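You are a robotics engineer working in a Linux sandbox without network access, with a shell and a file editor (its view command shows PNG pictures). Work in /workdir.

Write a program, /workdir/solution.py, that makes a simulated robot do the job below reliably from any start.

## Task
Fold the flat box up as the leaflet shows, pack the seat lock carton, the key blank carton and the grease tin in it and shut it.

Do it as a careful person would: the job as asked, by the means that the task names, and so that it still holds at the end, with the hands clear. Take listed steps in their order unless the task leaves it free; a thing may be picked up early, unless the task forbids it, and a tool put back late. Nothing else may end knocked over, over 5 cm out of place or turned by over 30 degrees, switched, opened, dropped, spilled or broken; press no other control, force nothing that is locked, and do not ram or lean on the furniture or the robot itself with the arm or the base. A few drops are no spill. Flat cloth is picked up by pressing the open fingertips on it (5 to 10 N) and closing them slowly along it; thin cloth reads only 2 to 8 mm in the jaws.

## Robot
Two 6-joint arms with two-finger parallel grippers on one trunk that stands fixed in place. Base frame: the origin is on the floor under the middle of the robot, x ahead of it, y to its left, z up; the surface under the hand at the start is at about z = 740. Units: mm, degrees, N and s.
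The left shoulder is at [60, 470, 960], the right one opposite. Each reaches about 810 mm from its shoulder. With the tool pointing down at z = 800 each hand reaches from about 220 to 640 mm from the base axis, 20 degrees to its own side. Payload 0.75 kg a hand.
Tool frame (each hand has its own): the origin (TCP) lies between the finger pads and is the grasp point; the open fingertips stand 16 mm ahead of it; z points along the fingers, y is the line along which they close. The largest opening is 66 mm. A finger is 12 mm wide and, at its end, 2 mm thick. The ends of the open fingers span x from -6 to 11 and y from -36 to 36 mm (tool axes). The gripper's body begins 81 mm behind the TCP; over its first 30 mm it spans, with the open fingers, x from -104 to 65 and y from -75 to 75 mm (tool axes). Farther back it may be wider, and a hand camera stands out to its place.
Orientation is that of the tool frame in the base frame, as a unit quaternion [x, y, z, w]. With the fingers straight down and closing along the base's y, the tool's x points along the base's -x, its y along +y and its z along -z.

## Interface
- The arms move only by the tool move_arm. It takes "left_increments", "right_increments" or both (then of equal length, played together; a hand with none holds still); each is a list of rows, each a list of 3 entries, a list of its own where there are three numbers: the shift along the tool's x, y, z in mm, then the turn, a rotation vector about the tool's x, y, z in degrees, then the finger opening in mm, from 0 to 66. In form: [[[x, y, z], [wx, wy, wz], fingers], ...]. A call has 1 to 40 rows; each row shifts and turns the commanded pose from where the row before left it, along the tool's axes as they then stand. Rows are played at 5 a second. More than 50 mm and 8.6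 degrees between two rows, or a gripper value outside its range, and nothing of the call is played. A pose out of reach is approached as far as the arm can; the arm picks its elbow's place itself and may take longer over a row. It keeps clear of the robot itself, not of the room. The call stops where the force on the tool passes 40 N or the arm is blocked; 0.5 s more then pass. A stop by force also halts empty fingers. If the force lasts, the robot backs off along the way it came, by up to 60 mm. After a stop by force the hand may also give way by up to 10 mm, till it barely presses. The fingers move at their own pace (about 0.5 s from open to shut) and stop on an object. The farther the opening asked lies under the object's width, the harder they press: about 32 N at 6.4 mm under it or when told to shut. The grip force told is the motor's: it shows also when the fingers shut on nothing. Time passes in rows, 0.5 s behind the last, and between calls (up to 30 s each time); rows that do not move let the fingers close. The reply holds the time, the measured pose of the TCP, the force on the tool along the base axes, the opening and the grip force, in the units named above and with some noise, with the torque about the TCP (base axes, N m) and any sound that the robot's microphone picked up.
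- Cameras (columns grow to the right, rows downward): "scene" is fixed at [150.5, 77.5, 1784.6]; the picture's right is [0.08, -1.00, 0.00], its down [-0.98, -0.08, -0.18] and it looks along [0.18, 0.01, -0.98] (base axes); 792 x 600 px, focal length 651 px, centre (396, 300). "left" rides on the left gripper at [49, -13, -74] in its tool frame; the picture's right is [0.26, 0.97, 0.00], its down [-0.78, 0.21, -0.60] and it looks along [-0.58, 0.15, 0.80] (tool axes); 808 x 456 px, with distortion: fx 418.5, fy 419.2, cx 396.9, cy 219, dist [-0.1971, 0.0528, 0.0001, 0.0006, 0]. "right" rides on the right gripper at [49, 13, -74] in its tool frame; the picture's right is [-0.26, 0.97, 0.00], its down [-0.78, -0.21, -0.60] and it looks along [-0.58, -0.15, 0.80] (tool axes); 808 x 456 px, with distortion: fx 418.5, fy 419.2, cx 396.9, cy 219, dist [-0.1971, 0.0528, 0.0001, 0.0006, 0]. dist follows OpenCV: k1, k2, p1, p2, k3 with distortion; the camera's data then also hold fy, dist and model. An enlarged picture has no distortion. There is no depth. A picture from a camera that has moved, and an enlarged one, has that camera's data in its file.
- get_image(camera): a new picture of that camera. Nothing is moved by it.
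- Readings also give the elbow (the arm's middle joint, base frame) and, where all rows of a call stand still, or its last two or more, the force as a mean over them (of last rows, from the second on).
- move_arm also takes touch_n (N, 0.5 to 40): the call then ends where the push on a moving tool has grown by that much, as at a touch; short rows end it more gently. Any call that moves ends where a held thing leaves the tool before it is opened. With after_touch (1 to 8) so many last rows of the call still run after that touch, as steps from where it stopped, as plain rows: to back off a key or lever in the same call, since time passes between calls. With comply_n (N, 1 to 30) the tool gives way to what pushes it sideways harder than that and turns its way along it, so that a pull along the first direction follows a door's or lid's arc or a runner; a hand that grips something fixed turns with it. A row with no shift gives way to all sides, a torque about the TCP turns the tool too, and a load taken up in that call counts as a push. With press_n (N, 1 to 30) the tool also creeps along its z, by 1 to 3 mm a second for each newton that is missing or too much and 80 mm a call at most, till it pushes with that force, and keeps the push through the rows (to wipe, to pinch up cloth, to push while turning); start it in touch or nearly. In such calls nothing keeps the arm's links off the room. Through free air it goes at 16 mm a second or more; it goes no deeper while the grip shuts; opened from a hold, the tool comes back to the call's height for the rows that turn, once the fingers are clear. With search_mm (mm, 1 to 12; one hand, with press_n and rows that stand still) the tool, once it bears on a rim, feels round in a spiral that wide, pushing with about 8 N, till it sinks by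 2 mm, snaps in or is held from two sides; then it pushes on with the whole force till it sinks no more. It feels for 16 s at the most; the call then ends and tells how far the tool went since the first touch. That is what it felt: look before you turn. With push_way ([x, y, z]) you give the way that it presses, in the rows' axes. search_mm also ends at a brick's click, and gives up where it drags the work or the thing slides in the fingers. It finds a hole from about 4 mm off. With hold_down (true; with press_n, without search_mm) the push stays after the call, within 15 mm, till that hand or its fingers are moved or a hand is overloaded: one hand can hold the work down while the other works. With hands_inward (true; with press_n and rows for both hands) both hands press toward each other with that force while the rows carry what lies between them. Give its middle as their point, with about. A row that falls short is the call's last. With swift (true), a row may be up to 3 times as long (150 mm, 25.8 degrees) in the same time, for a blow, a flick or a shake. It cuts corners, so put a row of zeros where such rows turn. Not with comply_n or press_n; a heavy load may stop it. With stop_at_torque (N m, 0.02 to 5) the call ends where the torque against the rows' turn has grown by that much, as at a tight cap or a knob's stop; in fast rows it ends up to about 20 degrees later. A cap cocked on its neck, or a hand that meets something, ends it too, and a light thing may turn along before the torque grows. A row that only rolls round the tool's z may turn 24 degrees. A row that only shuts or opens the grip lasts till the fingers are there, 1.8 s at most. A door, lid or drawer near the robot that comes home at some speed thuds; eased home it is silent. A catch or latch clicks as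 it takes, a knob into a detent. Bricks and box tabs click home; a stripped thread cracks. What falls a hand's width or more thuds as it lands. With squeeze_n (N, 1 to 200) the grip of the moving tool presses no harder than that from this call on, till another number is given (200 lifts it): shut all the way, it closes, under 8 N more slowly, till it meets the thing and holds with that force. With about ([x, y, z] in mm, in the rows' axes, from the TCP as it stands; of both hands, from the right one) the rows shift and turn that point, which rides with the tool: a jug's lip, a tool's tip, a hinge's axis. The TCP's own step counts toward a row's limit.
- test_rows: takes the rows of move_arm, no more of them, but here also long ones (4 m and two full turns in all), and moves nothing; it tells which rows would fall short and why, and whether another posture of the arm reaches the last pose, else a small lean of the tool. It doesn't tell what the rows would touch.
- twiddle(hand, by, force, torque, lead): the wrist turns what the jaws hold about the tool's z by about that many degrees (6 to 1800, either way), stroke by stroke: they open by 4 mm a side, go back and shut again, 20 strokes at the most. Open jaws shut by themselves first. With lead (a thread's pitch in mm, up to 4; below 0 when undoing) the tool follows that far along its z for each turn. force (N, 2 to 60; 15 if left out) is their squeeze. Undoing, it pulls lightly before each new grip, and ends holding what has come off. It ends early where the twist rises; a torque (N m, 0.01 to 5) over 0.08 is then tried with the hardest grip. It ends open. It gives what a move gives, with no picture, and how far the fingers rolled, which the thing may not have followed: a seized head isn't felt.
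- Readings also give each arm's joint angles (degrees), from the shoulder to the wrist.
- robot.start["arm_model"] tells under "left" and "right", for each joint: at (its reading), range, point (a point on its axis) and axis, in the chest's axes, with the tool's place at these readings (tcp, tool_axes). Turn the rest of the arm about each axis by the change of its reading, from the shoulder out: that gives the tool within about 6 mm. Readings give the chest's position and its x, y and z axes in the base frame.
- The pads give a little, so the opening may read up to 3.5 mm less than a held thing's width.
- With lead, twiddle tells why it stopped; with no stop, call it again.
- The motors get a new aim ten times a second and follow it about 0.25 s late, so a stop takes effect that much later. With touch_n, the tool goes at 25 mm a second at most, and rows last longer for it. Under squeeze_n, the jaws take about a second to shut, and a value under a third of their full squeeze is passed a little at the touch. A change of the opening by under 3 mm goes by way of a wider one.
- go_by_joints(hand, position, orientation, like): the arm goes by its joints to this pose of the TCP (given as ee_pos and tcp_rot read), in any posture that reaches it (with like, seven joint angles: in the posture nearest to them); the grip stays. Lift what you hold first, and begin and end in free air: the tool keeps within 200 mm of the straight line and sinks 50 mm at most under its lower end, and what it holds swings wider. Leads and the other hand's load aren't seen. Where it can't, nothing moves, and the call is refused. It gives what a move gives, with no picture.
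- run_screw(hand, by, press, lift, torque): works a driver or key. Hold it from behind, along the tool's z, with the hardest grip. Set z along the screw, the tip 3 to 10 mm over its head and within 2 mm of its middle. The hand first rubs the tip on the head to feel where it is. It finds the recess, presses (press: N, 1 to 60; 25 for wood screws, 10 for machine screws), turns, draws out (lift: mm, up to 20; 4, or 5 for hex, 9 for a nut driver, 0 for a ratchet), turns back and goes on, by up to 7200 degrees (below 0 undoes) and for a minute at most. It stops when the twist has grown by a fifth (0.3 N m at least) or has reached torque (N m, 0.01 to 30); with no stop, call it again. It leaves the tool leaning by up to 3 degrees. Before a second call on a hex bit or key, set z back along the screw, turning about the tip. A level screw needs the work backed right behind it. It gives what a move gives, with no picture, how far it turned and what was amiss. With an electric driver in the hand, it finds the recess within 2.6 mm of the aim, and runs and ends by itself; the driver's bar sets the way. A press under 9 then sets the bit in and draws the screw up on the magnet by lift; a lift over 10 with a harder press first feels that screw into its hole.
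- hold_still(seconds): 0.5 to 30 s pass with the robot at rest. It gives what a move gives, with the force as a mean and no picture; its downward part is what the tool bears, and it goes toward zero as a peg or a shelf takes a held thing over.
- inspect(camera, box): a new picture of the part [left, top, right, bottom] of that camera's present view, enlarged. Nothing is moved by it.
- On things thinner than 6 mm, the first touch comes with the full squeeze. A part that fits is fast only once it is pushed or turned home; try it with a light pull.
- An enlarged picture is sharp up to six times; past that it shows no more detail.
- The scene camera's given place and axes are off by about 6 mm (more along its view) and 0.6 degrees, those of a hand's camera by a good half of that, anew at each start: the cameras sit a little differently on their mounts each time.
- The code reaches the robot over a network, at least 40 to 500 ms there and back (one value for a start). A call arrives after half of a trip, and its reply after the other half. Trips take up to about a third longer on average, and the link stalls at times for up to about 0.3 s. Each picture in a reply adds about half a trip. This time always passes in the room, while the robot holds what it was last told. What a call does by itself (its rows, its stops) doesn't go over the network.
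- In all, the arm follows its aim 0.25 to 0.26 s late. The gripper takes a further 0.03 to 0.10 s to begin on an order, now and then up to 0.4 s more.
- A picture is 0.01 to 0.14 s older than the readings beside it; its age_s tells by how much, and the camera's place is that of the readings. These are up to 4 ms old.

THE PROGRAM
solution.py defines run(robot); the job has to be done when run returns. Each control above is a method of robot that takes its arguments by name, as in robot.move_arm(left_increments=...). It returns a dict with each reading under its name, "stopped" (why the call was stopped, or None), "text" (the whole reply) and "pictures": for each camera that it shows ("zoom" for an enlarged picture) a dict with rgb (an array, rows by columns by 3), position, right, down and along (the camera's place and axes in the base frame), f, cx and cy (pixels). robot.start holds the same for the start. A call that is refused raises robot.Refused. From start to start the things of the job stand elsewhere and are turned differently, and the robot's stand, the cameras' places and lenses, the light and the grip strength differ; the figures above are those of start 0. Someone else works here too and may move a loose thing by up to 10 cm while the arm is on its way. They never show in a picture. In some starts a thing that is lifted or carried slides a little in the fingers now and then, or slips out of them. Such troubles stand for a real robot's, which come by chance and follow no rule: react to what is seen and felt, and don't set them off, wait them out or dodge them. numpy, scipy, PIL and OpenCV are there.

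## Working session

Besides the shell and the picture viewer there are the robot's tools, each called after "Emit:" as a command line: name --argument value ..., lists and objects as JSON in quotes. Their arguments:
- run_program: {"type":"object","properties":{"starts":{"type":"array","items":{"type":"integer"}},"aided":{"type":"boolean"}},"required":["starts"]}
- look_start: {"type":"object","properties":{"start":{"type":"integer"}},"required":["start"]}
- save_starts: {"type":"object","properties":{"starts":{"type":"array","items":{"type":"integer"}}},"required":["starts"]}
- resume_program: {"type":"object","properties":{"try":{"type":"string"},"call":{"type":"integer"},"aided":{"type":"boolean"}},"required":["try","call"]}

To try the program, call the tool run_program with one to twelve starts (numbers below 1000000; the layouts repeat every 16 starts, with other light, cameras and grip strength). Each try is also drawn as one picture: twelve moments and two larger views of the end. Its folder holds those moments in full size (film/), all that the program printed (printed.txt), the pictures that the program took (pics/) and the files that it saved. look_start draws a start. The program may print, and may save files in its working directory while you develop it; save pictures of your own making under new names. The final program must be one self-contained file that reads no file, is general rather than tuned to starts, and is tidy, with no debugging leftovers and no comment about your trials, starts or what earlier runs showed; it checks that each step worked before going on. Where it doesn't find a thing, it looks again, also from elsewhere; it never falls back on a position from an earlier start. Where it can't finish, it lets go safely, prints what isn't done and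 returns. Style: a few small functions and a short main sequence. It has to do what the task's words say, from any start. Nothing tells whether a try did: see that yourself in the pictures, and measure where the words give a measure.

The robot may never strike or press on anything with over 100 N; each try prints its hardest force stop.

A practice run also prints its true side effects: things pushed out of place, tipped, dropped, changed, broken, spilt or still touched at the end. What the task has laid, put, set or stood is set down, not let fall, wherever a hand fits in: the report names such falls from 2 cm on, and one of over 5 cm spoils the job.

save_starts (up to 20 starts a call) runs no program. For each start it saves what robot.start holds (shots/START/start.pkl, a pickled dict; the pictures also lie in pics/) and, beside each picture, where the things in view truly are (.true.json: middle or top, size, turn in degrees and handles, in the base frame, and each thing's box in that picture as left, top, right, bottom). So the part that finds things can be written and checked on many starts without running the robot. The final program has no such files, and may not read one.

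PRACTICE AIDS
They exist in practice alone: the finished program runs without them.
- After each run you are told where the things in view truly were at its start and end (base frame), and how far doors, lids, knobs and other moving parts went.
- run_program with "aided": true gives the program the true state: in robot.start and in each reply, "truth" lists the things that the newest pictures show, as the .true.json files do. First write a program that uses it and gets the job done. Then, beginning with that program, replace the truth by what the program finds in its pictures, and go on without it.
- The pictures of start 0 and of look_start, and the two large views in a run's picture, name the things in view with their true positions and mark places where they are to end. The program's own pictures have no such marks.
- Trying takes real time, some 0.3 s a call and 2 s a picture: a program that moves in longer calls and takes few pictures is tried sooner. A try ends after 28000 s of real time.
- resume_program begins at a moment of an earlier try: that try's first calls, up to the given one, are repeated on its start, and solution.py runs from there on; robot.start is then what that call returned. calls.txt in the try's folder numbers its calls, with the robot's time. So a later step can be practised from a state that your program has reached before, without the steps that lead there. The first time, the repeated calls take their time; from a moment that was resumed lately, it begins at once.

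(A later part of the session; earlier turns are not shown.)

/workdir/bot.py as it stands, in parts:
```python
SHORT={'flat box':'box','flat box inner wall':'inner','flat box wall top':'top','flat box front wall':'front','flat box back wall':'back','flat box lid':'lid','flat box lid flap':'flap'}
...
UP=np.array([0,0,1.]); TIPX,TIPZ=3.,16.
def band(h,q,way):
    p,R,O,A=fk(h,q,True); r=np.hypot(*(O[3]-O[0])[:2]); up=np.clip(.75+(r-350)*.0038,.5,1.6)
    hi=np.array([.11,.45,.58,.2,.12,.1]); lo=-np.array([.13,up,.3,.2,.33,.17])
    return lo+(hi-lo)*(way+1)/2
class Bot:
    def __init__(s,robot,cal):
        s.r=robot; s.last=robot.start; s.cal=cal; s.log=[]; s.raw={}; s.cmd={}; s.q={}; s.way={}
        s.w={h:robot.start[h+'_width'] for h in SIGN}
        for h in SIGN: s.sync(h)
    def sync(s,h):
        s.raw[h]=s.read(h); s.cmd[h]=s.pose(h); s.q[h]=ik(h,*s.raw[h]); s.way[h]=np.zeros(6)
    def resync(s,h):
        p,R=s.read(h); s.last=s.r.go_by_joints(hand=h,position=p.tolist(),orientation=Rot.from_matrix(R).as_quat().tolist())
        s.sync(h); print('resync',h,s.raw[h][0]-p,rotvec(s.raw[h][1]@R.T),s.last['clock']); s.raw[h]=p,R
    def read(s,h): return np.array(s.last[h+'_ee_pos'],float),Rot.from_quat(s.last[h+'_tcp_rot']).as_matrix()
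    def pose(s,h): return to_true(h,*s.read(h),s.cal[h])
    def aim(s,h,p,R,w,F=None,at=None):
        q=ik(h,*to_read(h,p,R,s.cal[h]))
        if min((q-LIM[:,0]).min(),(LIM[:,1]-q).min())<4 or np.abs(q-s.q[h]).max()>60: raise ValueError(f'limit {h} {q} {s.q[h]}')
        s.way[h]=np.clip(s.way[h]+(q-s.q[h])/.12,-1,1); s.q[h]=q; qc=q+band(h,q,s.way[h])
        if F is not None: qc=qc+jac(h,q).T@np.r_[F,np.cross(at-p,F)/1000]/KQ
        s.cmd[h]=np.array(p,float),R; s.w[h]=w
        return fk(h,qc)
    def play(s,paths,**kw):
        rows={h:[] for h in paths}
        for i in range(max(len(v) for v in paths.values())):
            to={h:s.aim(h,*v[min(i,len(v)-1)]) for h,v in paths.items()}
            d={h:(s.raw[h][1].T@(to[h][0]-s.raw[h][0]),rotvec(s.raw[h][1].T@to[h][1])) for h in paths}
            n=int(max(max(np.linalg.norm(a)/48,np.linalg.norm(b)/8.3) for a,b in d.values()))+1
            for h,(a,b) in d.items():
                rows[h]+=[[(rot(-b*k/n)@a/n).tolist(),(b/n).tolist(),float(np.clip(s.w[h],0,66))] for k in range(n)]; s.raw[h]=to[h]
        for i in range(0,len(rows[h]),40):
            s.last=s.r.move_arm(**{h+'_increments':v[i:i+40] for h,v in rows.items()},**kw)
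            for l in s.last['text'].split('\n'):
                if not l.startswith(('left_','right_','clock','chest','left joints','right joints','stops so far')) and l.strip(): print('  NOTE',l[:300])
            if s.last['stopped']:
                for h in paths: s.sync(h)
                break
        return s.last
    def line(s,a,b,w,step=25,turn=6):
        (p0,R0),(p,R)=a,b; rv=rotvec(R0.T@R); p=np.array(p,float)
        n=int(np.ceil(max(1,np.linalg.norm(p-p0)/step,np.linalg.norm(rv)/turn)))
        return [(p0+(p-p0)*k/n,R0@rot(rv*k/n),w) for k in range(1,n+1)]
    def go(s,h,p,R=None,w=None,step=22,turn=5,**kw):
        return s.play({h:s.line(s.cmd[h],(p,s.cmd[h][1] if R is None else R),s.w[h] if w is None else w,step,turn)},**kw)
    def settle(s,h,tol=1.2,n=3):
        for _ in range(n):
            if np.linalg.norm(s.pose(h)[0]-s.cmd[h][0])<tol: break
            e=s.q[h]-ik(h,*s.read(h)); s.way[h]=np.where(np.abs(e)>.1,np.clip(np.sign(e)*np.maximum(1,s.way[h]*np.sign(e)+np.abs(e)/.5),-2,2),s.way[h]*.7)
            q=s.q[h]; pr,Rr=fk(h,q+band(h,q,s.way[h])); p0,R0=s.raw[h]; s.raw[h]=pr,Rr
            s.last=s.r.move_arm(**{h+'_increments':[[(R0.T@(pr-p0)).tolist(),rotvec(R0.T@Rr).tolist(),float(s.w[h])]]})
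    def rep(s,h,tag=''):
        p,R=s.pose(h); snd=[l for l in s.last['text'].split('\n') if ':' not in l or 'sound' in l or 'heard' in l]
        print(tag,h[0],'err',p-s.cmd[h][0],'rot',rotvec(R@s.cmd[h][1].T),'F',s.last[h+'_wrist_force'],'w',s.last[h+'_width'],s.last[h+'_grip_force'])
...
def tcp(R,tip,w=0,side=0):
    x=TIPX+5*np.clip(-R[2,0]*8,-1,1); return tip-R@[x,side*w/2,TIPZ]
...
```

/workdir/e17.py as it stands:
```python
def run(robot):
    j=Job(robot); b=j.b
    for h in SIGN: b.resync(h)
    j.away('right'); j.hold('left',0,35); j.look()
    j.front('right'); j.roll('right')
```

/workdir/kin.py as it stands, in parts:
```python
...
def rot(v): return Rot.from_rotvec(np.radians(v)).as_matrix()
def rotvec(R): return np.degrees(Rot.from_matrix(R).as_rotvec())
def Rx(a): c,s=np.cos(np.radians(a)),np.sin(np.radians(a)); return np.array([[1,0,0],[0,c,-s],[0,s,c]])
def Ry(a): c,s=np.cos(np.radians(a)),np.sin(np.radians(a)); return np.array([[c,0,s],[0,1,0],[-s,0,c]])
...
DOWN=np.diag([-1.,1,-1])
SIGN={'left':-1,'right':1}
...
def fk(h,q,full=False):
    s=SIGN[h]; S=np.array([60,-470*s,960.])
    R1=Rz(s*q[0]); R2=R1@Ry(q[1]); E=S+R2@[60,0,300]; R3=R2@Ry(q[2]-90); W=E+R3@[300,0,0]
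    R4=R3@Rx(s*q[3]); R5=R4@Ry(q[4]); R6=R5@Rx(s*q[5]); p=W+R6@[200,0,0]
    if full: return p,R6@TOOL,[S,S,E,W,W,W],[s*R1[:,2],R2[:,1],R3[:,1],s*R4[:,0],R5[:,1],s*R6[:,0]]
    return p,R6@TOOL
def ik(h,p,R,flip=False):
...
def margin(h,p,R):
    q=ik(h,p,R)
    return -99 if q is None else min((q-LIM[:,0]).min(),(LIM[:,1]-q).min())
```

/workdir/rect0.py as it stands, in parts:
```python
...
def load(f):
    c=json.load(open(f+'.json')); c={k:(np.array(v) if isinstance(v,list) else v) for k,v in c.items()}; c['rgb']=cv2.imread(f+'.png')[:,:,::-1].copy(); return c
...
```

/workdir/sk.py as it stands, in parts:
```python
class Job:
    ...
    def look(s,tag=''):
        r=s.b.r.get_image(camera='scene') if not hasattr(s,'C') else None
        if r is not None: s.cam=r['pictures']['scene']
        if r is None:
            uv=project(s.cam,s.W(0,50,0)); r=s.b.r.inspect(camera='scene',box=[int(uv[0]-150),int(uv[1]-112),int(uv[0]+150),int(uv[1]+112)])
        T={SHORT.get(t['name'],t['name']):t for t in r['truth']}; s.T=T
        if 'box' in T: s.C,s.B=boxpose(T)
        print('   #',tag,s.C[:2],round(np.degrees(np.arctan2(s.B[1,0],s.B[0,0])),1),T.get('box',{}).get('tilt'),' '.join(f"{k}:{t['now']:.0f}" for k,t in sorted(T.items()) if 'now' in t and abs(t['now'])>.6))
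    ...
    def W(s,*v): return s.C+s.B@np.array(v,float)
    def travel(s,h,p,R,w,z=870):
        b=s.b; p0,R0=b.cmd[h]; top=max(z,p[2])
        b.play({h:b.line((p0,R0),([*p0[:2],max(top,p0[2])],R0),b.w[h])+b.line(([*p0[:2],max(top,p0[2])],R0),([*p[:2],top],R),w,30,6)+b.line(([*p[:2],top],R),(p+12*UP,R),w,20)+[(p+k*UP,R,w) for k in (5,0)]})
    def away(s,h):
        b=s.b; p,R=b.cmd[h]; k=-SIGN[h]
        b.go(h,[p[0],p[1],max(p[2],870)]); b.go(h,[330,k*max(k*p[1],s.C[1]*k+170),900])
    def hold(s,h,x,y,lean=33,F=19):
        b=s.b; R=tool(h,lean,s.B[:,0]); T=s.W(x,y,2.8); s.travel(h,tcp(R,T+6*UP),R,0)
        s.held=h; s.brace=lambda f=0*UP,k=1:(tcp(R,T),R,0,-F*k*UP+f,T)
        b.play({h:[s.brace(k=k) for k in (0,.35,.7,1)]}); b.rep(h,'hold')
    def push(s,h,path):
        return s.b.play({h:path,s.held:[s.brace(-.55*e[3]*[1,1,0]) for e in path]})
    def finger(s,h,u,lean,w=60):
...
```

Emit:
resume_program --try "026_start0" --call 84 --aided true

```text
start 0: the program ran to its end; ended at 177 s after 42 calls; force stops 1, the hardest at 40 N; side effects: none; picture: runs/028_start0/film.png
truly, at the start (base frame, mm): flat box middle [374.0, 86.0, 741.0], turned 9.0 degrees; seat lock carton middle [328.0, -274.0, 751.0], turned -96.0 degrees; flat box inside top [374.0, 88.0, 743.0], turned 9.0 degrees; key blank carton middle [487.0, -122.0, 749.0], turned 166.0 degrees; grease tin middle [358.0, 450.0, 750.0], turned -23.0 degrees; flat box inner wall middle [397.0, -58.0, 741.0], turned to 0.0 degrees (shut 90.0, open 0.0); flat box wall top middle [393.0, -32.0, 741.0], turned to -0.0 degrees (shut 90.0, open 0.0); flat box left front ear middle [285.0, -24.0, 741.0], turned to -0.0 degrees (shut 90.0, open 0.0); flat box front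 wall middle [389.0, -5.0, 741.0], turned to -0.0 degrees (shut 90.0, open 0.0); flat box lid middle [345.0, 264.0, 741.0], turned to 0.0 degrees (shut 90.0, open 0.0); flat box back wall middle [359.0, 178.0, 741.0], turned to -0.0 degrees (shut 90.0, open 0.0); flat box left side middle [270.0, 70.0, 741.0], turned to -0.0 degrees (shut 90.0, open 0.0); flat box right front ear middle [493.0, 9.0, 741.0], turned to -0.0 degrees (shut 90.0, open 0.0); flat box right lid wing middle [438.0, 282.0, 741.0], turned to 0.0 degrees (shut 90.0, open 0.0); flat box left lid wing middle [251.0, 252.0, 741.0], turned to 0.0 degrees (shut 90.0, open 0.0); flat box right back ear middle [463.0, 194.0, 741.0], turned to 0.0 degrees (shut 90.0, open 0.0)
truly, at the end (base frame, mm): flat box middle [398.0, 17.0, 741.0], turned 3.0 degrees; seat lock carton middle [328.0, -274.0, 751.0], turned -96.0 degrees; flat box inside top [398.0, 19.0, 743.0], turned 3.0 degrees; key blank carton middle [500.0, -157.0, 749.0], turned -150.0 degrees; grease tin middle [358.0, 450.0, 750.0], turned -23.0 degrees; flat box left back ear middle [325.0, 88.0, 773.0], turned to 70.6 degrees (shut 90.0, open 0.0); flat box back wall middle [393.0, 110.0, 742.0], turned to 0.0 degrees (shut 90.0, open 0.0); flat box right front ear middle [468.0, -56.0, 774.0], turned to 68.7 degrees (shut 90.0, open 0.0); flat box right back ear middle [462.0, 96.0, 773.0], turned to 69.0 degrees (shut 90.0, open 0.0); flat box left front ear middle [335.0, -62.0, 774.0], turned to 70.9 degrees (shut 90.0, open 0.0); flat box front wall middle [403.0, -76.0, 742.0], turned to 0.0 degrees (shut 90.0, open 0.0); flat box wall top middle [404.0, -102.0, 742.0], turned to 2.0 degrees (shut 90.0, open 0.0); flat box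 lid middle [388.0, 197.0, 742.0], turned to -0.0 degrees (shut 90.0, open 0.0); flat box inner wall middle [405.0, -129.0, 742.0], turned to -1.5 degrees (shut 90.0, open 0.0); flat box right side middle [489.0, 22.0, 763.0], turned to 65.5 degrees (shut 90.0, open 0.0); flat box left side middle [306.0, 12.0, 763.0], turned to 65.2 degrees (shut 90.0, open 0.0)
truly, parts that move: flat box inner wall turns from 90 (shut) to 0 (open) degrees: 0 at the start, -1.6 to 0 on the way, -1.5 at the end; flat box wall top turns from 90 (shut) to 0 (open) degrees: -0 at the start, -0.1 to 2 on the way, 2 at the end; flat box left front ear turns from 90 (shut) to 0 (open) degrees: -0 at the start, -0.7 to 140 on the way, 70.9 at the end; flat box front wall turns from 90 (shut) to 0 (open) degrees: -0 at the start, -0.1 to 0.4 on the way, 0 at the end; flat box lid turns from 90 (shut) to 0 (open) degrees: 0 at the start, -0.2 to 0 on the way, -0 at the end; flat box back wall turns from 90 (shut) to 0 (open) degrees: -0 at the start, -0 to 0.3 on the way, 0 at the end; flat box left side turns from 90 (shut) to 0 (open) degrees: -0 at the start, -0 to 72.9 on the way, 65.2 at the end; flat box right front ear turns from 90 (shut) to 0 (open) degrees: -0 at the start, -1.3 to 135.6 on the way, 68.7 at the end
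hand): the force on the tool passed its limit at 40 N (the readings are from after the stop); the commanded pose is now the measured one
edge r err [0. 0. 0.] rot [0. 0. 0.] F [4.3, 5.4, 0.1] w 59.9 0.0
bite1 r err [-22.4  26.5   3. ] rot [1.8 0.5 2.4] F [1.0, 3.8, -4.7] w 59.9 0.1
   #  [397.3  16.9] 3.0 0 bear+:69 bear-:71 fear+:69 fear-:71 inner:-2 side+:66 side-:65 top:2
   #  [397.3  16.9] 3.0 0 bear+:69 bear-:71 fear+:69 fear-:71 inner:-2 side+:66 side-:65 top:2
90 r err [-5.8  2.  -1.2] rot [0.5 0.5 0.4] F [-8.4, -9.9, 1.4] w 25.2 0.0
   #  [397.3  16.9] 3.0 0 bear+:69 bear-:71 fear+:69 fear-:71 inner:-2 side+:66 side-:65 top:2
138 r err [-3.9 -1.  -3.2] rot [-0.6  0.6  0. ] F [11.8, 12.2, -4.6] w 25.2 0.2
   #  [397.3  16.9] 3.0 0 bear+:69 bear-:71 fear+:69 fear-:71 inner:-2 side+:66 side-:65 top:2
   # hook [397.3  16.9] 3.0 0 bear+:69 bear-:71 fear+:69 fear-:71 inner:-2 side+:66 side-:65 top:2
under r err [-0.4 -1.9  2.2] rot [ 0.1  0.1 -0.2] F [-6.4, -6.4, 6.0] w 65.9 0.0
   #  [397.4  16.9] 3.0 0 bear+:69 bear-:71 fear+:69 fear-:71 inner:-2 side+:66 side-:65 top:2
30 r err [-0.9  3.   5.3] rot [0.4 0.1 0.1] F [0.4, 0.0, -7.1] w 65.9 0.0
   #  [397.4  16.9] 3.0 0 bear+:69 bear-:71 fear+:69 fear-:71 inner:-2 side+:66 side-:65 top:2
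62 r err [-3.2  1.9  1.6] rot [0.5 0.6 0.2] F [1.3, -0.2, -5.5] w 46.6 0.0
   #  [397.4  16.9] 3.0 0 bear+:69 bear-:71 fear+:69 fear-:71 inner:-2 side+:66 side-:65 top:2
80 r err [-3.9 -0.8 -1.9] rot [-0.3  0.6  0.1] F [-7.4, -7.5, 2.6] w 46.6 0.2
   #  [397.4  16.9] 3.0 0 bear+:69 bear-:71 fear+:69 fear-:71 inner:-2 side+:66 side-:65 top:2
88 r err [-1.4 -6.3 -6.5] rot [-0.9  0.3 -0.2] F [-8.2, -9.5, 1.9] w 43.7 0.0
   #  [397.4  16.9] 3.0 0 bear+:69 bear-:71 fear+:69 fear-:71 inner:-2 side+:66 side-:65 top:2
135 r err [-0.7 -6.1 -7.1] rot [-1.   0.7 -0.3] F [-8.6, -11.0, 2.7] w 33.7 0.1
   #  [397.7  16.9] 2.9 0 bear+:69 bear-:71 fear+:69 fear-:71 inner:-2 side+:66 side-:65 top:2
172 r err [-0.7 -5.3 -3.4] rot [-0.6  0.  -0.1] F [-9.0, -11.4, 2.1] w 14.4 0.1
   #  [397.7  16.9] 2.9 0 bear+:69 bear-:71 fear+:69 fear-:71 inner:-2 side+:66 side-:65 top:2
squeeze r err [ 0.9 -4.1 -3.2] rot [-0.6  0.  -0.2] F [4.9, 3.3, 0.5] w 0.0 25.6
   #  [397.7  16.9] 2.9 0 bear+:69 bear-:71 fear+:69 fear-:71 inner:-2 side+:66 side-:65 top:2
   #  [397.7  16.9] 2.9 0 bear+:69 bear-:71 fear+:69 fear-:71 inner:-2 side+:66 side-:65 top:2
   # rolled [397.7  16.9] 2.9 0 bear+:69 bear-:71 fear+:69 fear-:71 inner:-2 side+:66 side-:65 top:2
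```

```bash
cd /workdir; head -8 runs/028_start0/printed.txt | cut -c1-200; sed -n '84,96p' runs/028_start0/calls.txt | tr '\n' ';'; ls runs/028_start0/pics | head -6; grep -h "edge\|^hold" runs/026_start0/printed.txt
```

```text
   # start [394.3  19.9] 2.7 0 bear+:69 bear-:71 fear+:69 fear-:71 side+:66 side-:65
resync left [ 0.  -0.2  0.2] [-0.2  0.1  0.2] 132.6
resync right [-0.7 -0.6 -2.1] [-0.3  0.2  0.1] 133.4
hold l err [-1.2  1.1  0.6] rot [0.1 0.2 0.1] F [-5.7, 6.9, 35.0] w 0.0 24.6
   #  [396.8  16.2] 2.7 0 bear+:69 bear-:71 fear+:69 fear-:71 side+:66 side-:65
  NOTE stopped in row 6 (left hand): the force on the tool passed its limit at 40 N (the readings are from after the stop); the commanded pose is now the measured one
edge r err [0. 0. 0.] rot [0. 0. 0.] F [4.3, 5.4, 0.1] w 59.9 0.0
bite1 r err [-22.4  26.5   3. ] rot [1.8 0.5 2.4] F [1.0, 3.8, -4.7] w 59.9 0.1
84 131.5 s move_arm;85 131.6 s get_image;86 132.6 s go_by_joints;87 133.4 s go_by_joints;88 134.4 s move_arm;89 135.8 s move_arm;90 139.0 s move_arm;91 140.5 s move_arm;92 140.6 s inspect;93 146.1 s move_arm;94 148.2 s move_arm;95 150.2 s move_arm;96 150.3 s inspect;109_scene.json
109_scene.png
117_zoom.json
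117_zoom.png
122_zoom.json
122_zoom.png
hold r err [-0.7  0.7  0.4] rot [-0.1 -0.2  0.3] F [-2.9, -3.9, 27.3] w 0.0 25.0
edge l err [-0.6  1.4  1.6] rot [ 0.2  0.5 -0.2] F [18.1, -3.6, -0.6] w 61.8 6.2
edge l err [-1.   0.4  1.6] rot [0.2 0.2 0. ] F [16.0, -4.3, -0.1] w 60.3 1.8
hold r err [ 0.6 -1.2  0.7] rot [-0.1  0.  -0.1] F [-3.5, -3.5, 24.5] w 0.0 25.4
edge l err [ 0.2 -0.   1.1] rot [ 0.2 -0.6 -0.5] F [-18.6, 11.3, 13.2] w 62.2 6.3
edge l err [2.1 0.4 1.1] rot [ 0.1 -0.8 -0.8] F [-11.9, 8.5, 12.9] w 61.8 5.1
hold r err [-1.5  0.8  0.5] rot [-0.1 -0.1  0.2] F [-4.1, -3.5, 26.2] w 0.0 24.6
hold l err [ 1.8 -0.2  0.5] rot [-0.1 -0.4  0.2] F [-0.5, 3.6, 29.3] w 0.0 25.4
edge r err [-0.5  0.7  0.3] rot [ 0.4  0.4 -0.9] F [-4.4, -17.8, 6.7] w 62.2 7.5
```

```bash
cd /workdir; cat > e18.py <<'E'
def run(robot):
    rng=np.random.default_rng(int(abs(robot.start['left_ee_pos'][0])*10)); raw={}; log=[]; last=robot.start
    for h in SIGN:
        p=np.array([380,-170*SIGN[h],900.]); last=robot.go_by_joints(hand=h,position=p.tolist(),orientation=[0,1,0,0]); raw[h]=p,DOWN
        print(h,last[h+'_ee_pos'],last[h+'_wrist_force'])
    for n in range(90):
        rows={}; Q={}; N=rng.integers(3,8)
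        for h in SIGN:
            p0,R0=raw[h]; k=-SIGN[h]
            while 1:
                p=p0+rng.normal(size=3)*[1,1,.6]*rng.choice([4,15,50]); R=R0 if rng.random()<.6 else R0@rot(rng.normal(size=3)*[8,8,15])
                if not(280<p[0]<520 and 125<k*p[1]<300 and 800<p[2]<900) or R[2,2]>-.78 or k*R[1,2]>.1 or abs(R[0,2])>.2 or R[0,0]>.1 or k*R[1,0]<-.2 or margin(h,p,R)<8: continue
                if np.linalg.norm(p-p0)/N<30 and np.linalg.norm(rotvec(R0.T@R))/N<8: break
            a=R0.T@(p-p0); b=rotvec(R0.T@R); rows[h+'_increments']=[[(rot(-b*i/N)@a/N).tolist(),(b/N).tolist(),60] for i in range(N)]
            Q[h]=[ik(h,p0+(p-p0)*(i+1)/N,R0@rot(b*(i+1)/N)) for i in range(N)]; raw[h]=p,R
        last=robot.move_arm(**rows)
        if last['stopped'] or 'short' in last['text']: print(last['text'][-300:]); break
        log.append({h:(Q[h],ik(h,np.array(last[h+'_ee_pos']),Rot.from_quat(last[h+'_tcp_rot']).as_matrix()),last[h+'_wrist_force']) for h in SIGN})
    pickle.dump(log,open('band.pkl','wb')); print(len(log))
E
cat kin.py e18.py > solution.py
```

```text
(no output)
```

Emit:
run_program --starts '[0,1]' --aided true

```text
start 0: the program ran to its end; ended at 145 s after 92 calls; force stops 0; side effects: none; picture: runs/029_start0/film.png
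truly, at the start (base frame, mm): flat box middle [374.0, 86.0, 741.0], turned 9.0 degrees; seat lock carton middle [328.0, -274.0, 751.0], turned -96.0 degrees; flat box inside top [374.0, 88.0, 743.0], turned 9.0 degrees; key blank carton middle [487.0, -122.0, 749.0], turned 166.0 degrees; grease tin middle [358.0, 450.0, 750.0], turned -23.0 degrees; flat box inner wall middle [397.0, -58.0, 741.0], turned to 0.0 degrees (shut 90.0, open 0.0); flat box wall top middle [393.0, -32.0, 741.0], turned to -0.0 degrees (shut 90.0, open 0.0); flat box left front ear middle [285.0, -24.0, 741.0], turned to -0.0 degrees (shut 90.0, open 0.0); flat box front wall middle [389.0, -5.0, 741.0], turned to -0.0 degrees (shut 90.0, open 0.0); flat box lid middle [345.0, 264.0, 741.0], turned to 0.0 degrees (shut 90.0, open 0.0); flat box back wall middle [359.0, 178.0, 741.0], turned to -0.0 degrees (shut 90.0, open 0.0); flat box left side middle [270.0, 70.0, 741.0], turned to -0.0 degrees (shut 90.0, open 0.0); flat box right front ear middle [493.0, 9.0, 741.0], turned to -0.0 degrees (shut 90.0, open 0.0); flat box right lid wing middle [438.0, 282.0, 741.0], turned to 0.0 degrees (shut 90.0, open 0.0); flat box left lid wing middle [251.0, 252.0, 741.0], turned to 0.0 degrees (shut 90.0, open 0.0); flat box right back ear middle [463.0, 194.0, 741.0], turned to 0.0 degrees (shut 90.0, open 0.0)
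truly, at the end (base frame, mm): flat box middle [374.0, 86.0, 741.0], turned 9.0 degrees; seat lock carton middle [328.0, -274.0, 751.0], turned -96.0 degrees; flat box inside top [374.0, 88.0, 743.0], turned 9.0 degrees; key blank carton middle [487.0, -122.0, 749.0], turned 166.0 degrees; grease tin middle [358.0, 450.0, 750.0], turned -23.0 degrees; flat box back wall middle [359.0, 178.0, 741.0], turned to -0.0 degrees (shut 90.0, open 0.0); flat box inner wall middle [397.0, -58.0, 741.0], turned to 0.0 degrees (shut 90.0, open 0.0); flat box left back ear middle [256.0, 161.0, 741.0], turned to 0.0 degrees (shut 90.0, open 0.0); flat box lid middle [345.0, 264.0, 741.0], turned to 0.0 degrees (shut 90.0, open 0.0); flat box wall top middle [393.0, -32.0, 741.0], turned to -0.0 degrees (shut 90.0, open 0.0); flat box left lid wing middle [251.0, 252.0, 741.0], turned to 0.0 degrees (shut 90.0, open 0.0); flat box left side middle [270.0, 70.0, 741.0], turned to -0.0 degrees (shut 90.0, open 0.0); flat box right back ear middle [463.0, 194.0, 741.0], turned to 0.0 degrees (shut 90.0, open 0.0); flat box front wall middle [389.0, -5.0, 741.0], turned to -0.0 degrees (shut 90.0, open 0.0); flat box right lid wing middle [438.0, 282.0, 741.0], turned to 0.0 degrees (shut 90.0, open 0.0); flat box lid flap middle [332.0, 346.0, 741.0], turned to 0.0 degrees (shut 90.0, open 0.0)
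truly, parts that move: flat box inner wall turns from 90 (shut) to 0 (open) degrees: 0 at the start, 0 to 0 on the way, 0 at the end; flat box wall top turns from 90 (shut) to 0 (open) degrees: -0 at the start, -0 to -0 on the way, -0 at the end; flat box left front ear turns from 90 (shut) to 0 (open) degrees: -0 at the start, -0 to -0 on the way, -0 at the end; flat box front wall turns from 90 (shut) to 0 (open) degrees: -0 at the start, -0 to -0 on the way, -0 at the end; flat box lid turns from 90 (shut) to 0 (open) degrees: 0 at the start, 0 to 0 on the way, 0 at the end; flat box back wall turns from 90 (shut) to 0 (open) degrees: -0 at the start, -0 to -0 on the way, -0 at the end; flat box left side turns from 90 (shut) to 0 (open) degrees: -0 at the start, -0 to -0 on the way, -0 at the end; flat box right front ear turns from 90 (shut) to 0 (open) degrees: -0 at the start, -0 to -0 on the way, -0 at the end
left [379.6, 171.3, 899.2] [1.9, -0.9, 4.1]
right [377.6, -171.9, 885.9] [8.8, 8.8, -1.9]
90

start 1: the program ran to its end; ended at 158 s after 92 calls; force stops 0; side effects: none; picture: runs/029_start1/film.png
truly, at the start (base frame, mm): flat box middle [426.0, -125.0, 741.0], turned 18.0 degrees; seat lock carton middle [430.0, -390.0, 751.0], turned 62.0 degrees; flat box inside top [425.0, -124.0, 743.0], turned 18.0 degrees; key blank carton middle [536.0, -360.0, 749.0], turned 70.0 degrees; grease tin middle [473.0, 241.0, 750.0], turned -93.0 degrees; flat box lid middle [371.0, 46.0, 741.0], turned to -0.0 degrees (shut 90.0, open 0.0); flat box back wall middle [398.0, -37.0, 741.0], turned to -0.0 degrees (shut 90.0, open 0.0); flat box left lid wing middle [280.0, 21.0, 741.0], turned to 0.0 degrees (shut 90.0, open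 0.0); flat box left back ear middle [298.0, -69.0, 741.0], turned to 0.0 degrees (shut 90.0, open 0.0); flat box lid flap middle [346.0, 125.0, 741.0], turned to 0.0 degrees (shut 90.0, open 0.0); flat box right lid wing middle [461.0, 78.0, 741.0], turned to 0.0 degrees (shut 90.0, open 0.0); flat box right back ear middle [498.0, -6.0, 741.0], turned to 0.0 degrees (shut 90.0, open 0.0); flat box left side middle [326.0, -157.0, 741.0], turned to 0.0 degrees (shut 90.0, open 0.0); flat box right side middle [526.0, -94.0, 741.0], turned to -0.0 degrees (shut 90.0, open 0.0); flat box inner wall middle [470.0, -265.0, 741.0], turned to 0.0 degrees (shut 90.0, open 0.0); flat box left front ear middle [354.0, -248.0, 741.0], turned to -0.0 degrees (shut 90.0, open 0.0)
truly, at the end (base frame, mm): flat box middle [426.0, -125.0, 741.0], turned 18.0 degrees; seat lock carton middle [430.0, -390.0, 751.0], turned 62.0 degrees; flat box inside top [425.0, -124.0, 743.0], turned 18.0 degrees; key blank carton middle [536.0, -360.0, 749.0], turned 70.0 degrees; grease tin middle [473.0, 241.0, 750.0], turned -93.0 degrees; flat box left side middle [326.0, -157.0, 741.0], turned to 0.0 degrees (shut 90.0, open 0.0); flat box left front ear middle [354.0, -248.0, 741.0], turned to -0.0 degrees (shut 90.0, open 0.0); flat box front wall middle [454.0, -214.0, 741.0], turned to -0.0 degrees (shut 90.0, open 0.0); flat box wall top middle [462.0, -239.0, 741.0], turned to -0.0 degrees (shut 90.0, open 0.0); flat box left back ear middle [298.0, -69.0, 741.0], turned to 0.0 degrees (shut 90.0, open 0.0); flat box back wall middle [398.0, -37.0, 741.0], turned to -0.0 degrees (shut 90.0, open 0.0); flat box inner wall middle [470.0, -265.0, 741.0], turned to 0.0 degrees (shut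 90.0, open 0.0); flat box lid flap middle [346.0, 125.0, 741.0], turned to 0.0 degrees (shut 90.0, open 0.0); flat box right side middle [526.0, -94.0, 741.0], turned to -0.0 degrees (shut 90.0, open 0.0); flat box right front ear middle [555.0, -184.0, 741.0], turned to -0.0 degrees (shut 90.0, open 0.0); flat box right back ear middle [498.0, -6.0, 741.0], turned to 0.0 degrees (shut 90.0, open 0.0)
truly, parts that move: flat box lid turns from 90 (shut) to 0 (open) degrees: -0 at the start, -0 to -0 on the way, -0 at the end; flat box back wall turns from 90 (shut) to 0 (open) degrees: -0 at the start, -0 to -0 on the way, -0 at the end; flat box left lid wing turns from 90 (shut) to 0 (open) degrees: 0 at the start, 0 to 0 on the way, 0 at the end; flat box left back ear turns from 90 (shut) to 0 (open) degrees: 0 at the start, 0 to 0 on the way, 0 at the end; flat box lid flap turns from 90 (shut) to 0 (open) degrees: 0 at the start, 0 to 0 on the way, 0 at the end; flat box right lid wing turns from 90 (shut) to 0 (open) degrees: 0 at the start, 0 to 0 on the way, 0 at the end; flat box right back ear turns from 90 (shut) to 0 (open) degrees: 0 at the start, 0 to 0 on the way, 0 at the end; flat box left side turns from 90 (shut) to 0 (open) degrees: 0 at the start, 0 to 0 on the way, 0 at the end
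left [377.9, 170.5, 886.8] [9.4, -9.5, -1.7]
right [377.8, -170.6, 897.8] [-0.7, -0.4, 2.5]
90
```

```bash
cd /workdir; cat > t2.py <<'E'
for f in ('kin','model','cal','bot'): exec(open(f+'.py').read())
np.set_printoptions(precision=2,suppress=True,linewidth=200)
from scipy.optimize import least_squares
import glob
D=[]
for st in (0,1):
    log=pickle.load(open(glob.glob(f'runs/029_start{st}/**/band.pkl',recursive=True)[0],'rb'))
    for h in SIGN:
        for n in range(1,len(log)):
            Q,qr,F=log[n][h]; D.append((st,h,np.array(Q),qr,log[n-1][h][1],log[n-1][h][0][-1],F))
def lev(h,q):
    p,R,O,A=fk(h,q,True); r=lambda x:np.hypot(*(x-O[0])[:2])
    return r(O[3]),r(O[3])-r(O[2]),r(p)-r(O[3])
for j in range(6):
    rows=[(st,h=='left',Q[-1][j]-qc0[j],qr[j]-qr0[j],qr[j]-Q[-1][j],*lev(h,Q[-1])) for st,h,Q,qr,qr0,qc0,F in D]; A=np.array(rows,float)
    for sg in (1,-1):
        m=(A[:,3]*sg>.3)&(A[:,2]*sg>.3); X=np.c_[np.ones(m.sum()),(A[m,5]-450)/100,np.minimum(np.abs(A[m,2]),4)-2]; c=np.linalg.lstsq(X,A[m,4],rcond=None)[0]
        res=A[m,4]-X@c; print('J%d'%(j+1),sg,m.sum(),'const,reach,size',c,'sd %.2f'%res.std(),'groups',np.array([res[(A[m,0]==a)&(A[m,1]==b)].mean() for a in (0,1) for b in (0,1)]))
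print(A[:,5].min(),A[:,5].max())
E
python3 t2.py
```

```text
J1 1 131 const,reach,size [-0.13  0.1   0.  ] sd 0.25 groups [ 0.24  0.14 -0.31 -0.03]
J1 -1 112 const,reach,size [ 0.2   0.04 -0.01] sd 0.21 groups [ 0.22  0.1  -0.24 -0.09]
J2 1 104 const,reach,size [ 0.33  0.22 -0.02] sd 0.27 groups [-0.17  0.23 -0.18  0.09]
J2 -1 120 const,reach,size [1.95 0.46 0.04] sd 0.25 groups [-0.08  0.24 -0.25  0.08]
J3 1 152 const,reach,size [-0.19 -0.08 -0.02] sd 0.35 groups [-0.05 -0.28  0.46 -0.02]
J3 -1 133 const,reach,size [ 0.72 -0.12  0.03] sd 0.37 groups [-0.11 -0.25  0.31 -0.  ]
J4 1 88 const,reach,size [-0.29  0.04 -0.08] sd 0.32 groups [-0.2  -0.06  0.23  0.04]
J4 -1 86 const,reach,size [0.1  0.02 0.04] sd 0.25 groups [-0.14  0.02  0.21 -0.07]
J5 1 119 const,reach,size [-0.2   0.02 -0.04] sd 0.26 groups [ 0.14  0.09 -0.17 -0.08]
J5 -1 132 const,reach,size [ 0.24 -0.06  0.04] sd 0.24 groups [ 0.21 -0.   -0.16 -0.03]
J6 1 137 const,reach,size [-0.15  0.09  0.01] sd 0.41 groups [ 0.38  0.12 -0.48  0.03]
J6 -1 141 const,reach,size [ 0.3  -0.01  0.01] sd 0.42 groups [ 0.42  0.11 -0.41 -0.13]
266.62418203386494 559.7848168539125
```

```bash
cd /workdir; cat >> t2.py <<'E'
print('---')
def model(x,show=False):
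    c=x[:24].reshape(6,4); out=[]
    for st,h,Q,qr,qr0,qc0,F in D:
        g=x[24+6*(2*st+(h=='left')):][:6]; P0=np.array([380,-170*SIGN[h],900.]); p,R=fk(h,Q[-1]); G=rot(g[3:]); q=ik(h,P0+G@(p-P0)+g[:3],G@R)
        r=(lev(h,q)[0]-450)/100; d=qr-qr0; m=(np.abs(d)>.3)&(d*(Q[-1]-qc0)>0)
        out.append(m*(qr-q-np.where(d>0,c[:,0]+c[:,1]*r,c[:,2]+c[:,3]*r)))
    out=np.array(out)
    if show: print('sd',np.sqrt((out**2).sum(0)/(out!=0).sum(0)))
    return np.r_[out.ravel(),x[24:]*np.tile([.02]*3+[.1]*3,4)]
r=least_squares(model,np.zeros(48),max_nfev=4); model(r.x,True); print(r.x[:24].reshape(6,4)); print(r.x[24:].reshape(4,6))
E
python3 t2.py | sed -n '/---/,$p'
```

```text
---
sd [0.12 0.16 0.23 0.21 0.21 0.23]
[[-0.16  0.08  0.15  0.04]
 [-0.05  0.01  1.61  0.34]
 [ 0.41  0.13  1.36  0.22]
 [-0.27  0.    0.15  0.  ]
 [-0.44 -0.08  0.06 -0.08]
 [-0.24  0.06  0.18  0.  ]]
[[ 0.34  2.11  1.15 -0.12  0.04 -0.04]
 [ 1.8  -2.92 -1.03  0.01 -0.01  0.04]
 [ 1.41 -0.79  0.19  0.14  0.   -0.01]
 [ 1.58 -0.59 -0.4   0.02  0.01 -0.02]]
```

```bash
cd /workdir
python3 - <<'E'
s=open('bot.py').read()
i=s.index("def band("); j=s.index("class Bot")
s=s[:i]+'''def band(h,q,way):
    p,R,O,A=fk(h,q,True); r=(np.hypot(*(O[3]-O[0])[:2])-450)/100
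    return np.array([.15,.82+.17*r,.47+.04*r,.21,.24,.2])*way-np.array([0,.34+.18*r,-.14+.15*r,0,.1,0])
'''+s[j:]
s=s.replace("s.q={}; s.way={}","s.q={}; s.way={}; s.bias={h:np.zeros(6) for h in SIGN}; s.n={}")
s=s.replace("s.way[h]=np.zeros(6)\n","s.way[h]=np.zeros(6); s.n[h]=np.zeros(6)\n")
s=s.replace("qc=q+band(h,q,s.way[h])","qc=q+band(h,q,s.way[h])-s.bias[h]")
s=s.replace("def play(s,paths,**kw):","def play(s,paths,free=False,**kw):")
s=s.replace("""                break
        return s.last""","""                break
        else:
            for h in paths if free else ():
                m=np.abs(s.way[h])>.99; s.n[h]+=m; s.bias[h]+=m*np.maximum(.3,1/(s.n[h]+.2))*(ik(h,*s.read(h))-s.q[h])
        return s.last""")
s=s.replace("step,turn)},**kw)","step,turn)},True,**kw)")
i=s.index("    def resync("); j=s.index("    def read(")
s=s[:i]+'''    def resync(s,h):
        for d in ([0,0,30],[8,8,15],[-8,-8,-10]): s.go(h,s.cmd[h][0]+d,rot([2,2,2] if d[0]<0 else [-1,-1,-1])@s.cmd[h][1])
        print('bias',h,(s.bias[h]*10).round())
'''+s[j:]
i=s.index("    def settle("); j=s.index("    def rep(")
s=s[:i]+s[j:]
open('bot.py','w').write(s)
s=open('sk.py').read()
s=s.replace("lean=33,F=19","lean=33,F=15").replace("+b.line(([*p[:2],top],R),(p+12*UP,R),w,20)+[(p+k*UP,R,w) for k in (5,0)]})","},True)\n        b.play({h:b.line(b.cmd[h],(p+12*UP,R),w,20)+[(p+k*UP,R,w) for k in (5,0)]},True)")
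s=s.replace("s.brace(-.55*e[3]","s.brace(-.5*e[3]")
open('sk.py','w').write(s)
E
./mk sk.py e17.py
```

```text
(no output)
```

Emit:
resume_program --try "026_start0" --call 84 --aided true

```text
start 0: the program ran to its end; ended at 181 s after 48 calls; force stops 0; side effects: none; picture: runs/030_start0/film.png
truly, at the start (base frame, mm): flat box middle [374.0, 86.0, 741.0], turned 9.0 degrees; seat lock carton middle [328.0, -274.0, 751.0], turned -96.0 degrees; flat box inside top [374.0, 88.0, 743.0], turned 9.0 degrees; key blank carton middle [487.0, -122.0, 749.0], turned 166.0 degrees; grease tin middle [358.0, 450.0, 750.0], turned -23.0 degrees; flat box inner wall middle [397.0, -58.0, 741.0], turned to 0.0 degrees (shut 90.0, open 0.0); flat box wall top middle [393.0, -32.0, 741.0], turned to -0.0 degrees (shut 90.0, open 0.0); flat box left front ear middle [285.0, -24.0, 741.0], turned to -0.0 degrees (shut 90.0, open 0.0); flat box front wall middle [389.0, -5.0, 741.0], turned to -0.0 degrees (shut 90.0, open 0.0); flat box lid middle [345.0, 264.0, 741.0], turned to 0.0 degrees (shut 90.0, open 0.0); flat box back wall middle [359.0, 178.0, 741.0], turned to -0.0 degrees (shut 90.0, open 0.0); flat box left side middle [270.0, 70.0, 741.0], turned to -0.0 degrees (shut 90.0, open 0.0); flat box right front ear middle [493.0, 9.0, 741.0], turned to -0.0 degrees (shut 90.0, open 0.0); flat box right lid wing middle [438.0, 282.0, 741.0], turned to 0.0 degrees (shut 90.0, open 0.0); flat box left lid wing middle [251.0, 252.0, 741.0], turned to 0.0 degrees (shut 90.0, open 0.0); flat box right back ear middle [463.0, 194.0, 741.0], turned to 0.0 degrees (shut 90.0, open 0.0)
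truly, at the end (base frame, mm): flat box middle [387.0, 30.0, 742.0], turned 3.0 degrees; seat lock carton middle [328.0, -274.0, 751.0], turned -96.0 degrees; flat box inside top [387.0, 32.0, 743.0], turned 3.0 degrees; key blank carton middle [498.0, -154.0, 749.0], turned -154.0 degrees; flat box right back ear middle [452.0, 108.0, 773.0], turned to 69.0 degrees (shut 90.0, open 0.0); flat box back wall middle [383.0, 123.0, 742.0], turned to 0.0 degrees (shut 90.0, open 0.0); flat box right front ear middle [456.0, -43.0, 774.0], turned to 68.9 degrees (shut 90.0, open 0.0); flat box left back ear middle [315.0, 101.0, 773.0], turned to 70.7 degrees (shut 90.0, open 0.0); flat box left front ear middle [324.0, -48.0, 774.0], turned to 71.0 degrees (shut 90.0, open 0.0); flat box front wall middle [391.0, -63.0, 742.0], turned to 0.0 degrees (shut 90.0, open 0.0); flat box wall top middle [392.0, -90.0, 742.0], turned to -0.2 degrees (shut 90.0, open 0.0); flat box inner wall middle [393.0, -116.0, 742.0], turned to 0.2 degrees (shut 90.0, open 0.0); flat box right side middle [478.0, 34.0, 763.0], turned to 65.5 degrees (shut 90.0, open 0.0); flat box lid middle [379.0, 210.0, 742.0], turned to -0.0 degrees (shut 90.0, open 0.0); flat box left side middle [295.0, 26.0, 763.0], turned to 65.2 degrees (shut 90.0, open 0.0); flat box right lid wing middle [473.0, 217.0, 742.0], turned to 0.3 degrees (shut 90.0, open 0.0)
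truly, parts that move: flat box inner wall turns from 90 (shut) to 0 (open) degrees: 0 at the start, -0.2 to 0.2 on the way, 0.2 at the end; flat box wall top turns from 90 (shut) to 0 (open) degrees: -0 at the start, -0.5 to 0.1 on the way, -0.2 at the end; flat box left front ear turns from 90 (shut) to 0 (open) degrees: -0 at the start, -0 to 71.4 on the way, 71 at the end; flat box front wall turns from 90 (shut) to 0 (open) degrees: -0 at the start, -0 to 0.7 on the way, 0 at the end; flat box lid turns from 90 (shut) to 0 (open) degrees: 0 at the start, -0.1 to 0 on the way, -0 at the end; flat box back wall turns from 90 (shut) to 0 (open) degrees: -0 at the start, -0 to 0.2 on the way, 0 at the end; flat box left side turns from 90 (shut) to 0 (open) degrees: -0 at the start, -0 to 65.3 on the way, 65.2 at the end; flat box right front ear turns from 90 (shut) to 0 (open) degrees: -0 at the start, -0 to 69.2 on the way, 68.9 at the end
ear+:69 bear-:71 fear+:69 fear-:71 side+:66 side-:65
bias left [  1.  26.  14. -14.  -1.   7.]
bias right [  0. -14.   2.  -1.  -0.  -1.]
hold l err [ 0.4 -0.6  0.5] rot [-0.3 -0.2  0. ] F [-3.8, 4.3, 23.6] w 0.0 25.1
   #  [385.4  30.8] 2.2 0 bear+:69 bear-:71 fear+:69 fear-:71 side+:66 side-:65
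edge r err [-0.3  0.5  0.1] rot [ 0.1  0.5 -1. ] F [-7.4, -21.1, 5.9] w 62.2 6.4
bite1 r err [-23.9  32.6   2.7] rot [ 2.4 -0.1  2.6] F [-0.8, 1.5, -7.2] w 59.9 0.0
   #  [386.   30.6] 2.5 0 bear+:69 bear-:71 fear+:69 fear-:71 front:1 side+:66 side-:65
   #  [386.1  30.1] 2.5 0 bear+:69 bear-:71 fear+:69 fear-:71 front:1 side+:66 side-:65
90 r err [-5.5  8.3 -0.8] rot [ 0.5 -0.1  0.5] F [-8.4, -10.8, 2.2] w 25.2 0.0
   #  [386.2  30.1] 2.5 0 bear+:69 bear-:71 fear+:69 fear-:71 front:1 side+:66 side-:65
138 r err [-4.1  2.4 -3.3] rot [-0.1  0.1 -0.1] F [7.1, 8.6, -4.6] w 25.2 0.1
   #  [386.2  30.1] 2.5 0 bear+:69 bear-:71 fear+:69 fear-:71 front:1 side+:66 side-:65
   # hook [386.2  30.1] 2.5 0 bear+:69 bear-:71 fear+:69 fear-:71 front:1 side+:66 side-:65
under r err [ 5.1 -2.5  1.9] rot [-0.  -0.1 -0.6] F [-5.7, -9.9, 8.1] w 65.9 0.0
   #  [386.2  30.1] 2.5 0 bear+:69 bear-:71 fear+:69 fear-:71 side+:66 side-:65
30 r err [-3.6  7.3  5.9] rot [ 0.8 -0.1  0.2] F [0.2, 1.2, -7.1] w 65.9 0.1
   #  [386.2  30.1] 2.5 0 bear+:69 bear-:71 fear+:69 fear-:71 side+:66 side-:65
62 r err [-3.4  6.1  1.4] rot [0.4 0.2 0.2] F [1.6, 0.8, -7.0] w 46.2 0.0
   #  [386.2  30.1] 2.5 0 bear+:69 bear-:71 fear+:69 fear-:71 side+:66 side-:65
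80 r err [-5.2  4.6 -2.2] rot [0.2 0.4 0.4] F [-7.7, -7.4, 2.4] w 46.2 0.1
   #  [386.2  29.9] 2.6 0 bear+:69 bear-:71 fear+:69 fear-:71 side+:66 side-:65
88 r err [ 5.3 -8.4 -6.4] rot [-0.8 -0.  -0.7] F [-10.2, -12.6, 1.8] w 43.3 0.0
   #  [386.2  30.1] 2.5 0 bear+:69 bear-:71 fear+:69 fear-:71 side+:66 side-:65
135 r err [-0.8 -2.2 -6.8] rot [-0.8  0.2  0.1] F [-9.4, -12.0, 3.3] w 33.3 0.1
   #  [386.8  29.9] 2.5 0 bear+:69 bear-:71 fear+:69 fear-:71 side+:66 side-:65
172 r err [ 0.2  0.4 -3.8] rot [-0.3  0.   0.1] F [-9.2, -11.9, 2.8] w 14.4 0.1
   #  [386.8  29.9] 2.5 0 bear+:69 bear-:71 fear+:69 fear-:71 side+:66 side-:65
squeeze r err [ 1.4  0.4 -2.7] rot [-0.6 -0.3  0.1] F [-1.2, -0.9, 0.8] w 0.0 23.1
   #  [386.8  29.9] 2.5 0 bear+:69 bear-:71 fear+:69 fear-:71 side+:66 side-:65
   #  [386.8  29.9] 2.5 0 bear+:69 bear-:71 fear+:69 fear-:71 side+:66 side-:65
   # rolled [386.8  29.9] 2.5 0 bear+:69 bear-:71 fear+:69 fear-:71 side+:66 side-:65
```

```bash
cd /workdir; python3 - <<'E'
s=open('bot.py').read()
s=s.replace("    def resync(s,h):\n","    def resync(s,h):\n        p,R=s.read(h); s.last=s.r.go_by_joints(hand=h,position=p.tolist(),orientation=Rot.from_matrix(R).as_quat().tolist()); s.sync(h); s.raw[h]=p,R\n")
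open('bot.py','w').write(s)
E
cat > e19.py <<'E'
def run(robot):
    j=Job(robot); b=j.b
    for h in SIGN: b.resync(h)
    j.away('right'); j.hold('left',0,35); j.look(); h='right'; u=-j.B[:,1]; E=j.W(0,-167,0)
    def info(tag,pic=False):
        r=robot.inspect(camera='right',box=[200,180,600,405]) if pic else robot.inspect(camera='scene',box=[420,200,560,305]); T={SHORT.get(t['name'],t['name']):t for t in r['truth']}
        a=[T.get(k,{}).get('now',np.nan) for k in ('front','top','inner')]; c=np.radians(np.cumsum(a)); p,R=b.pose(h); tip=p+R@[TIPX,-b.last[h+'_width']/2,TIPZ]
        print(tag,'tip',j.B.T@(tip-E),'lift %.1f'%(np.sin(c)@[47,7,44]),a,'grip',b.last[h+'_grip_force'],b.last[h+'_wrist_force'])
    for n,(tilt,lean) in enumerate(((5.5,0),(0,0),(5.5,25),(-3,25))):
        R=j.B@Rx(tilt)@Ry(-lean)@DOWN; st=lambda T,F=0*UP:(tcp(R,T,60,-1),R,60,F,T); T0=E+6*u; print('tilt',tilt,'lean',lean)
        j.travel(h,*st(T0+5*UP)[:3],z=790); N=13
        j.push(h,[st(T0),st(T0,-4*UP)]); info('down',n==0)
        j.push(h,[st(T0-3*u,-4*UP-2*u),st(T0-6*u,-4*UP-4*u),st(T0-6*u,-3*UP-N*.6*u),st(T0-6*u,-3*UP-N*u)]); info('edge',n==0)
        for z,f in ((0,0),(1,0),(3,0),(6,0)): j.push(h,[st(E+z*UP,-N*u+f*UP)]); info('z%d'%z,n==0 and z>2)
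        j.push(h,[st(E+6*UP),st(E+15*u+8*UP)])
E
./mk sk.py e19.py
```

```text
(no output)
```

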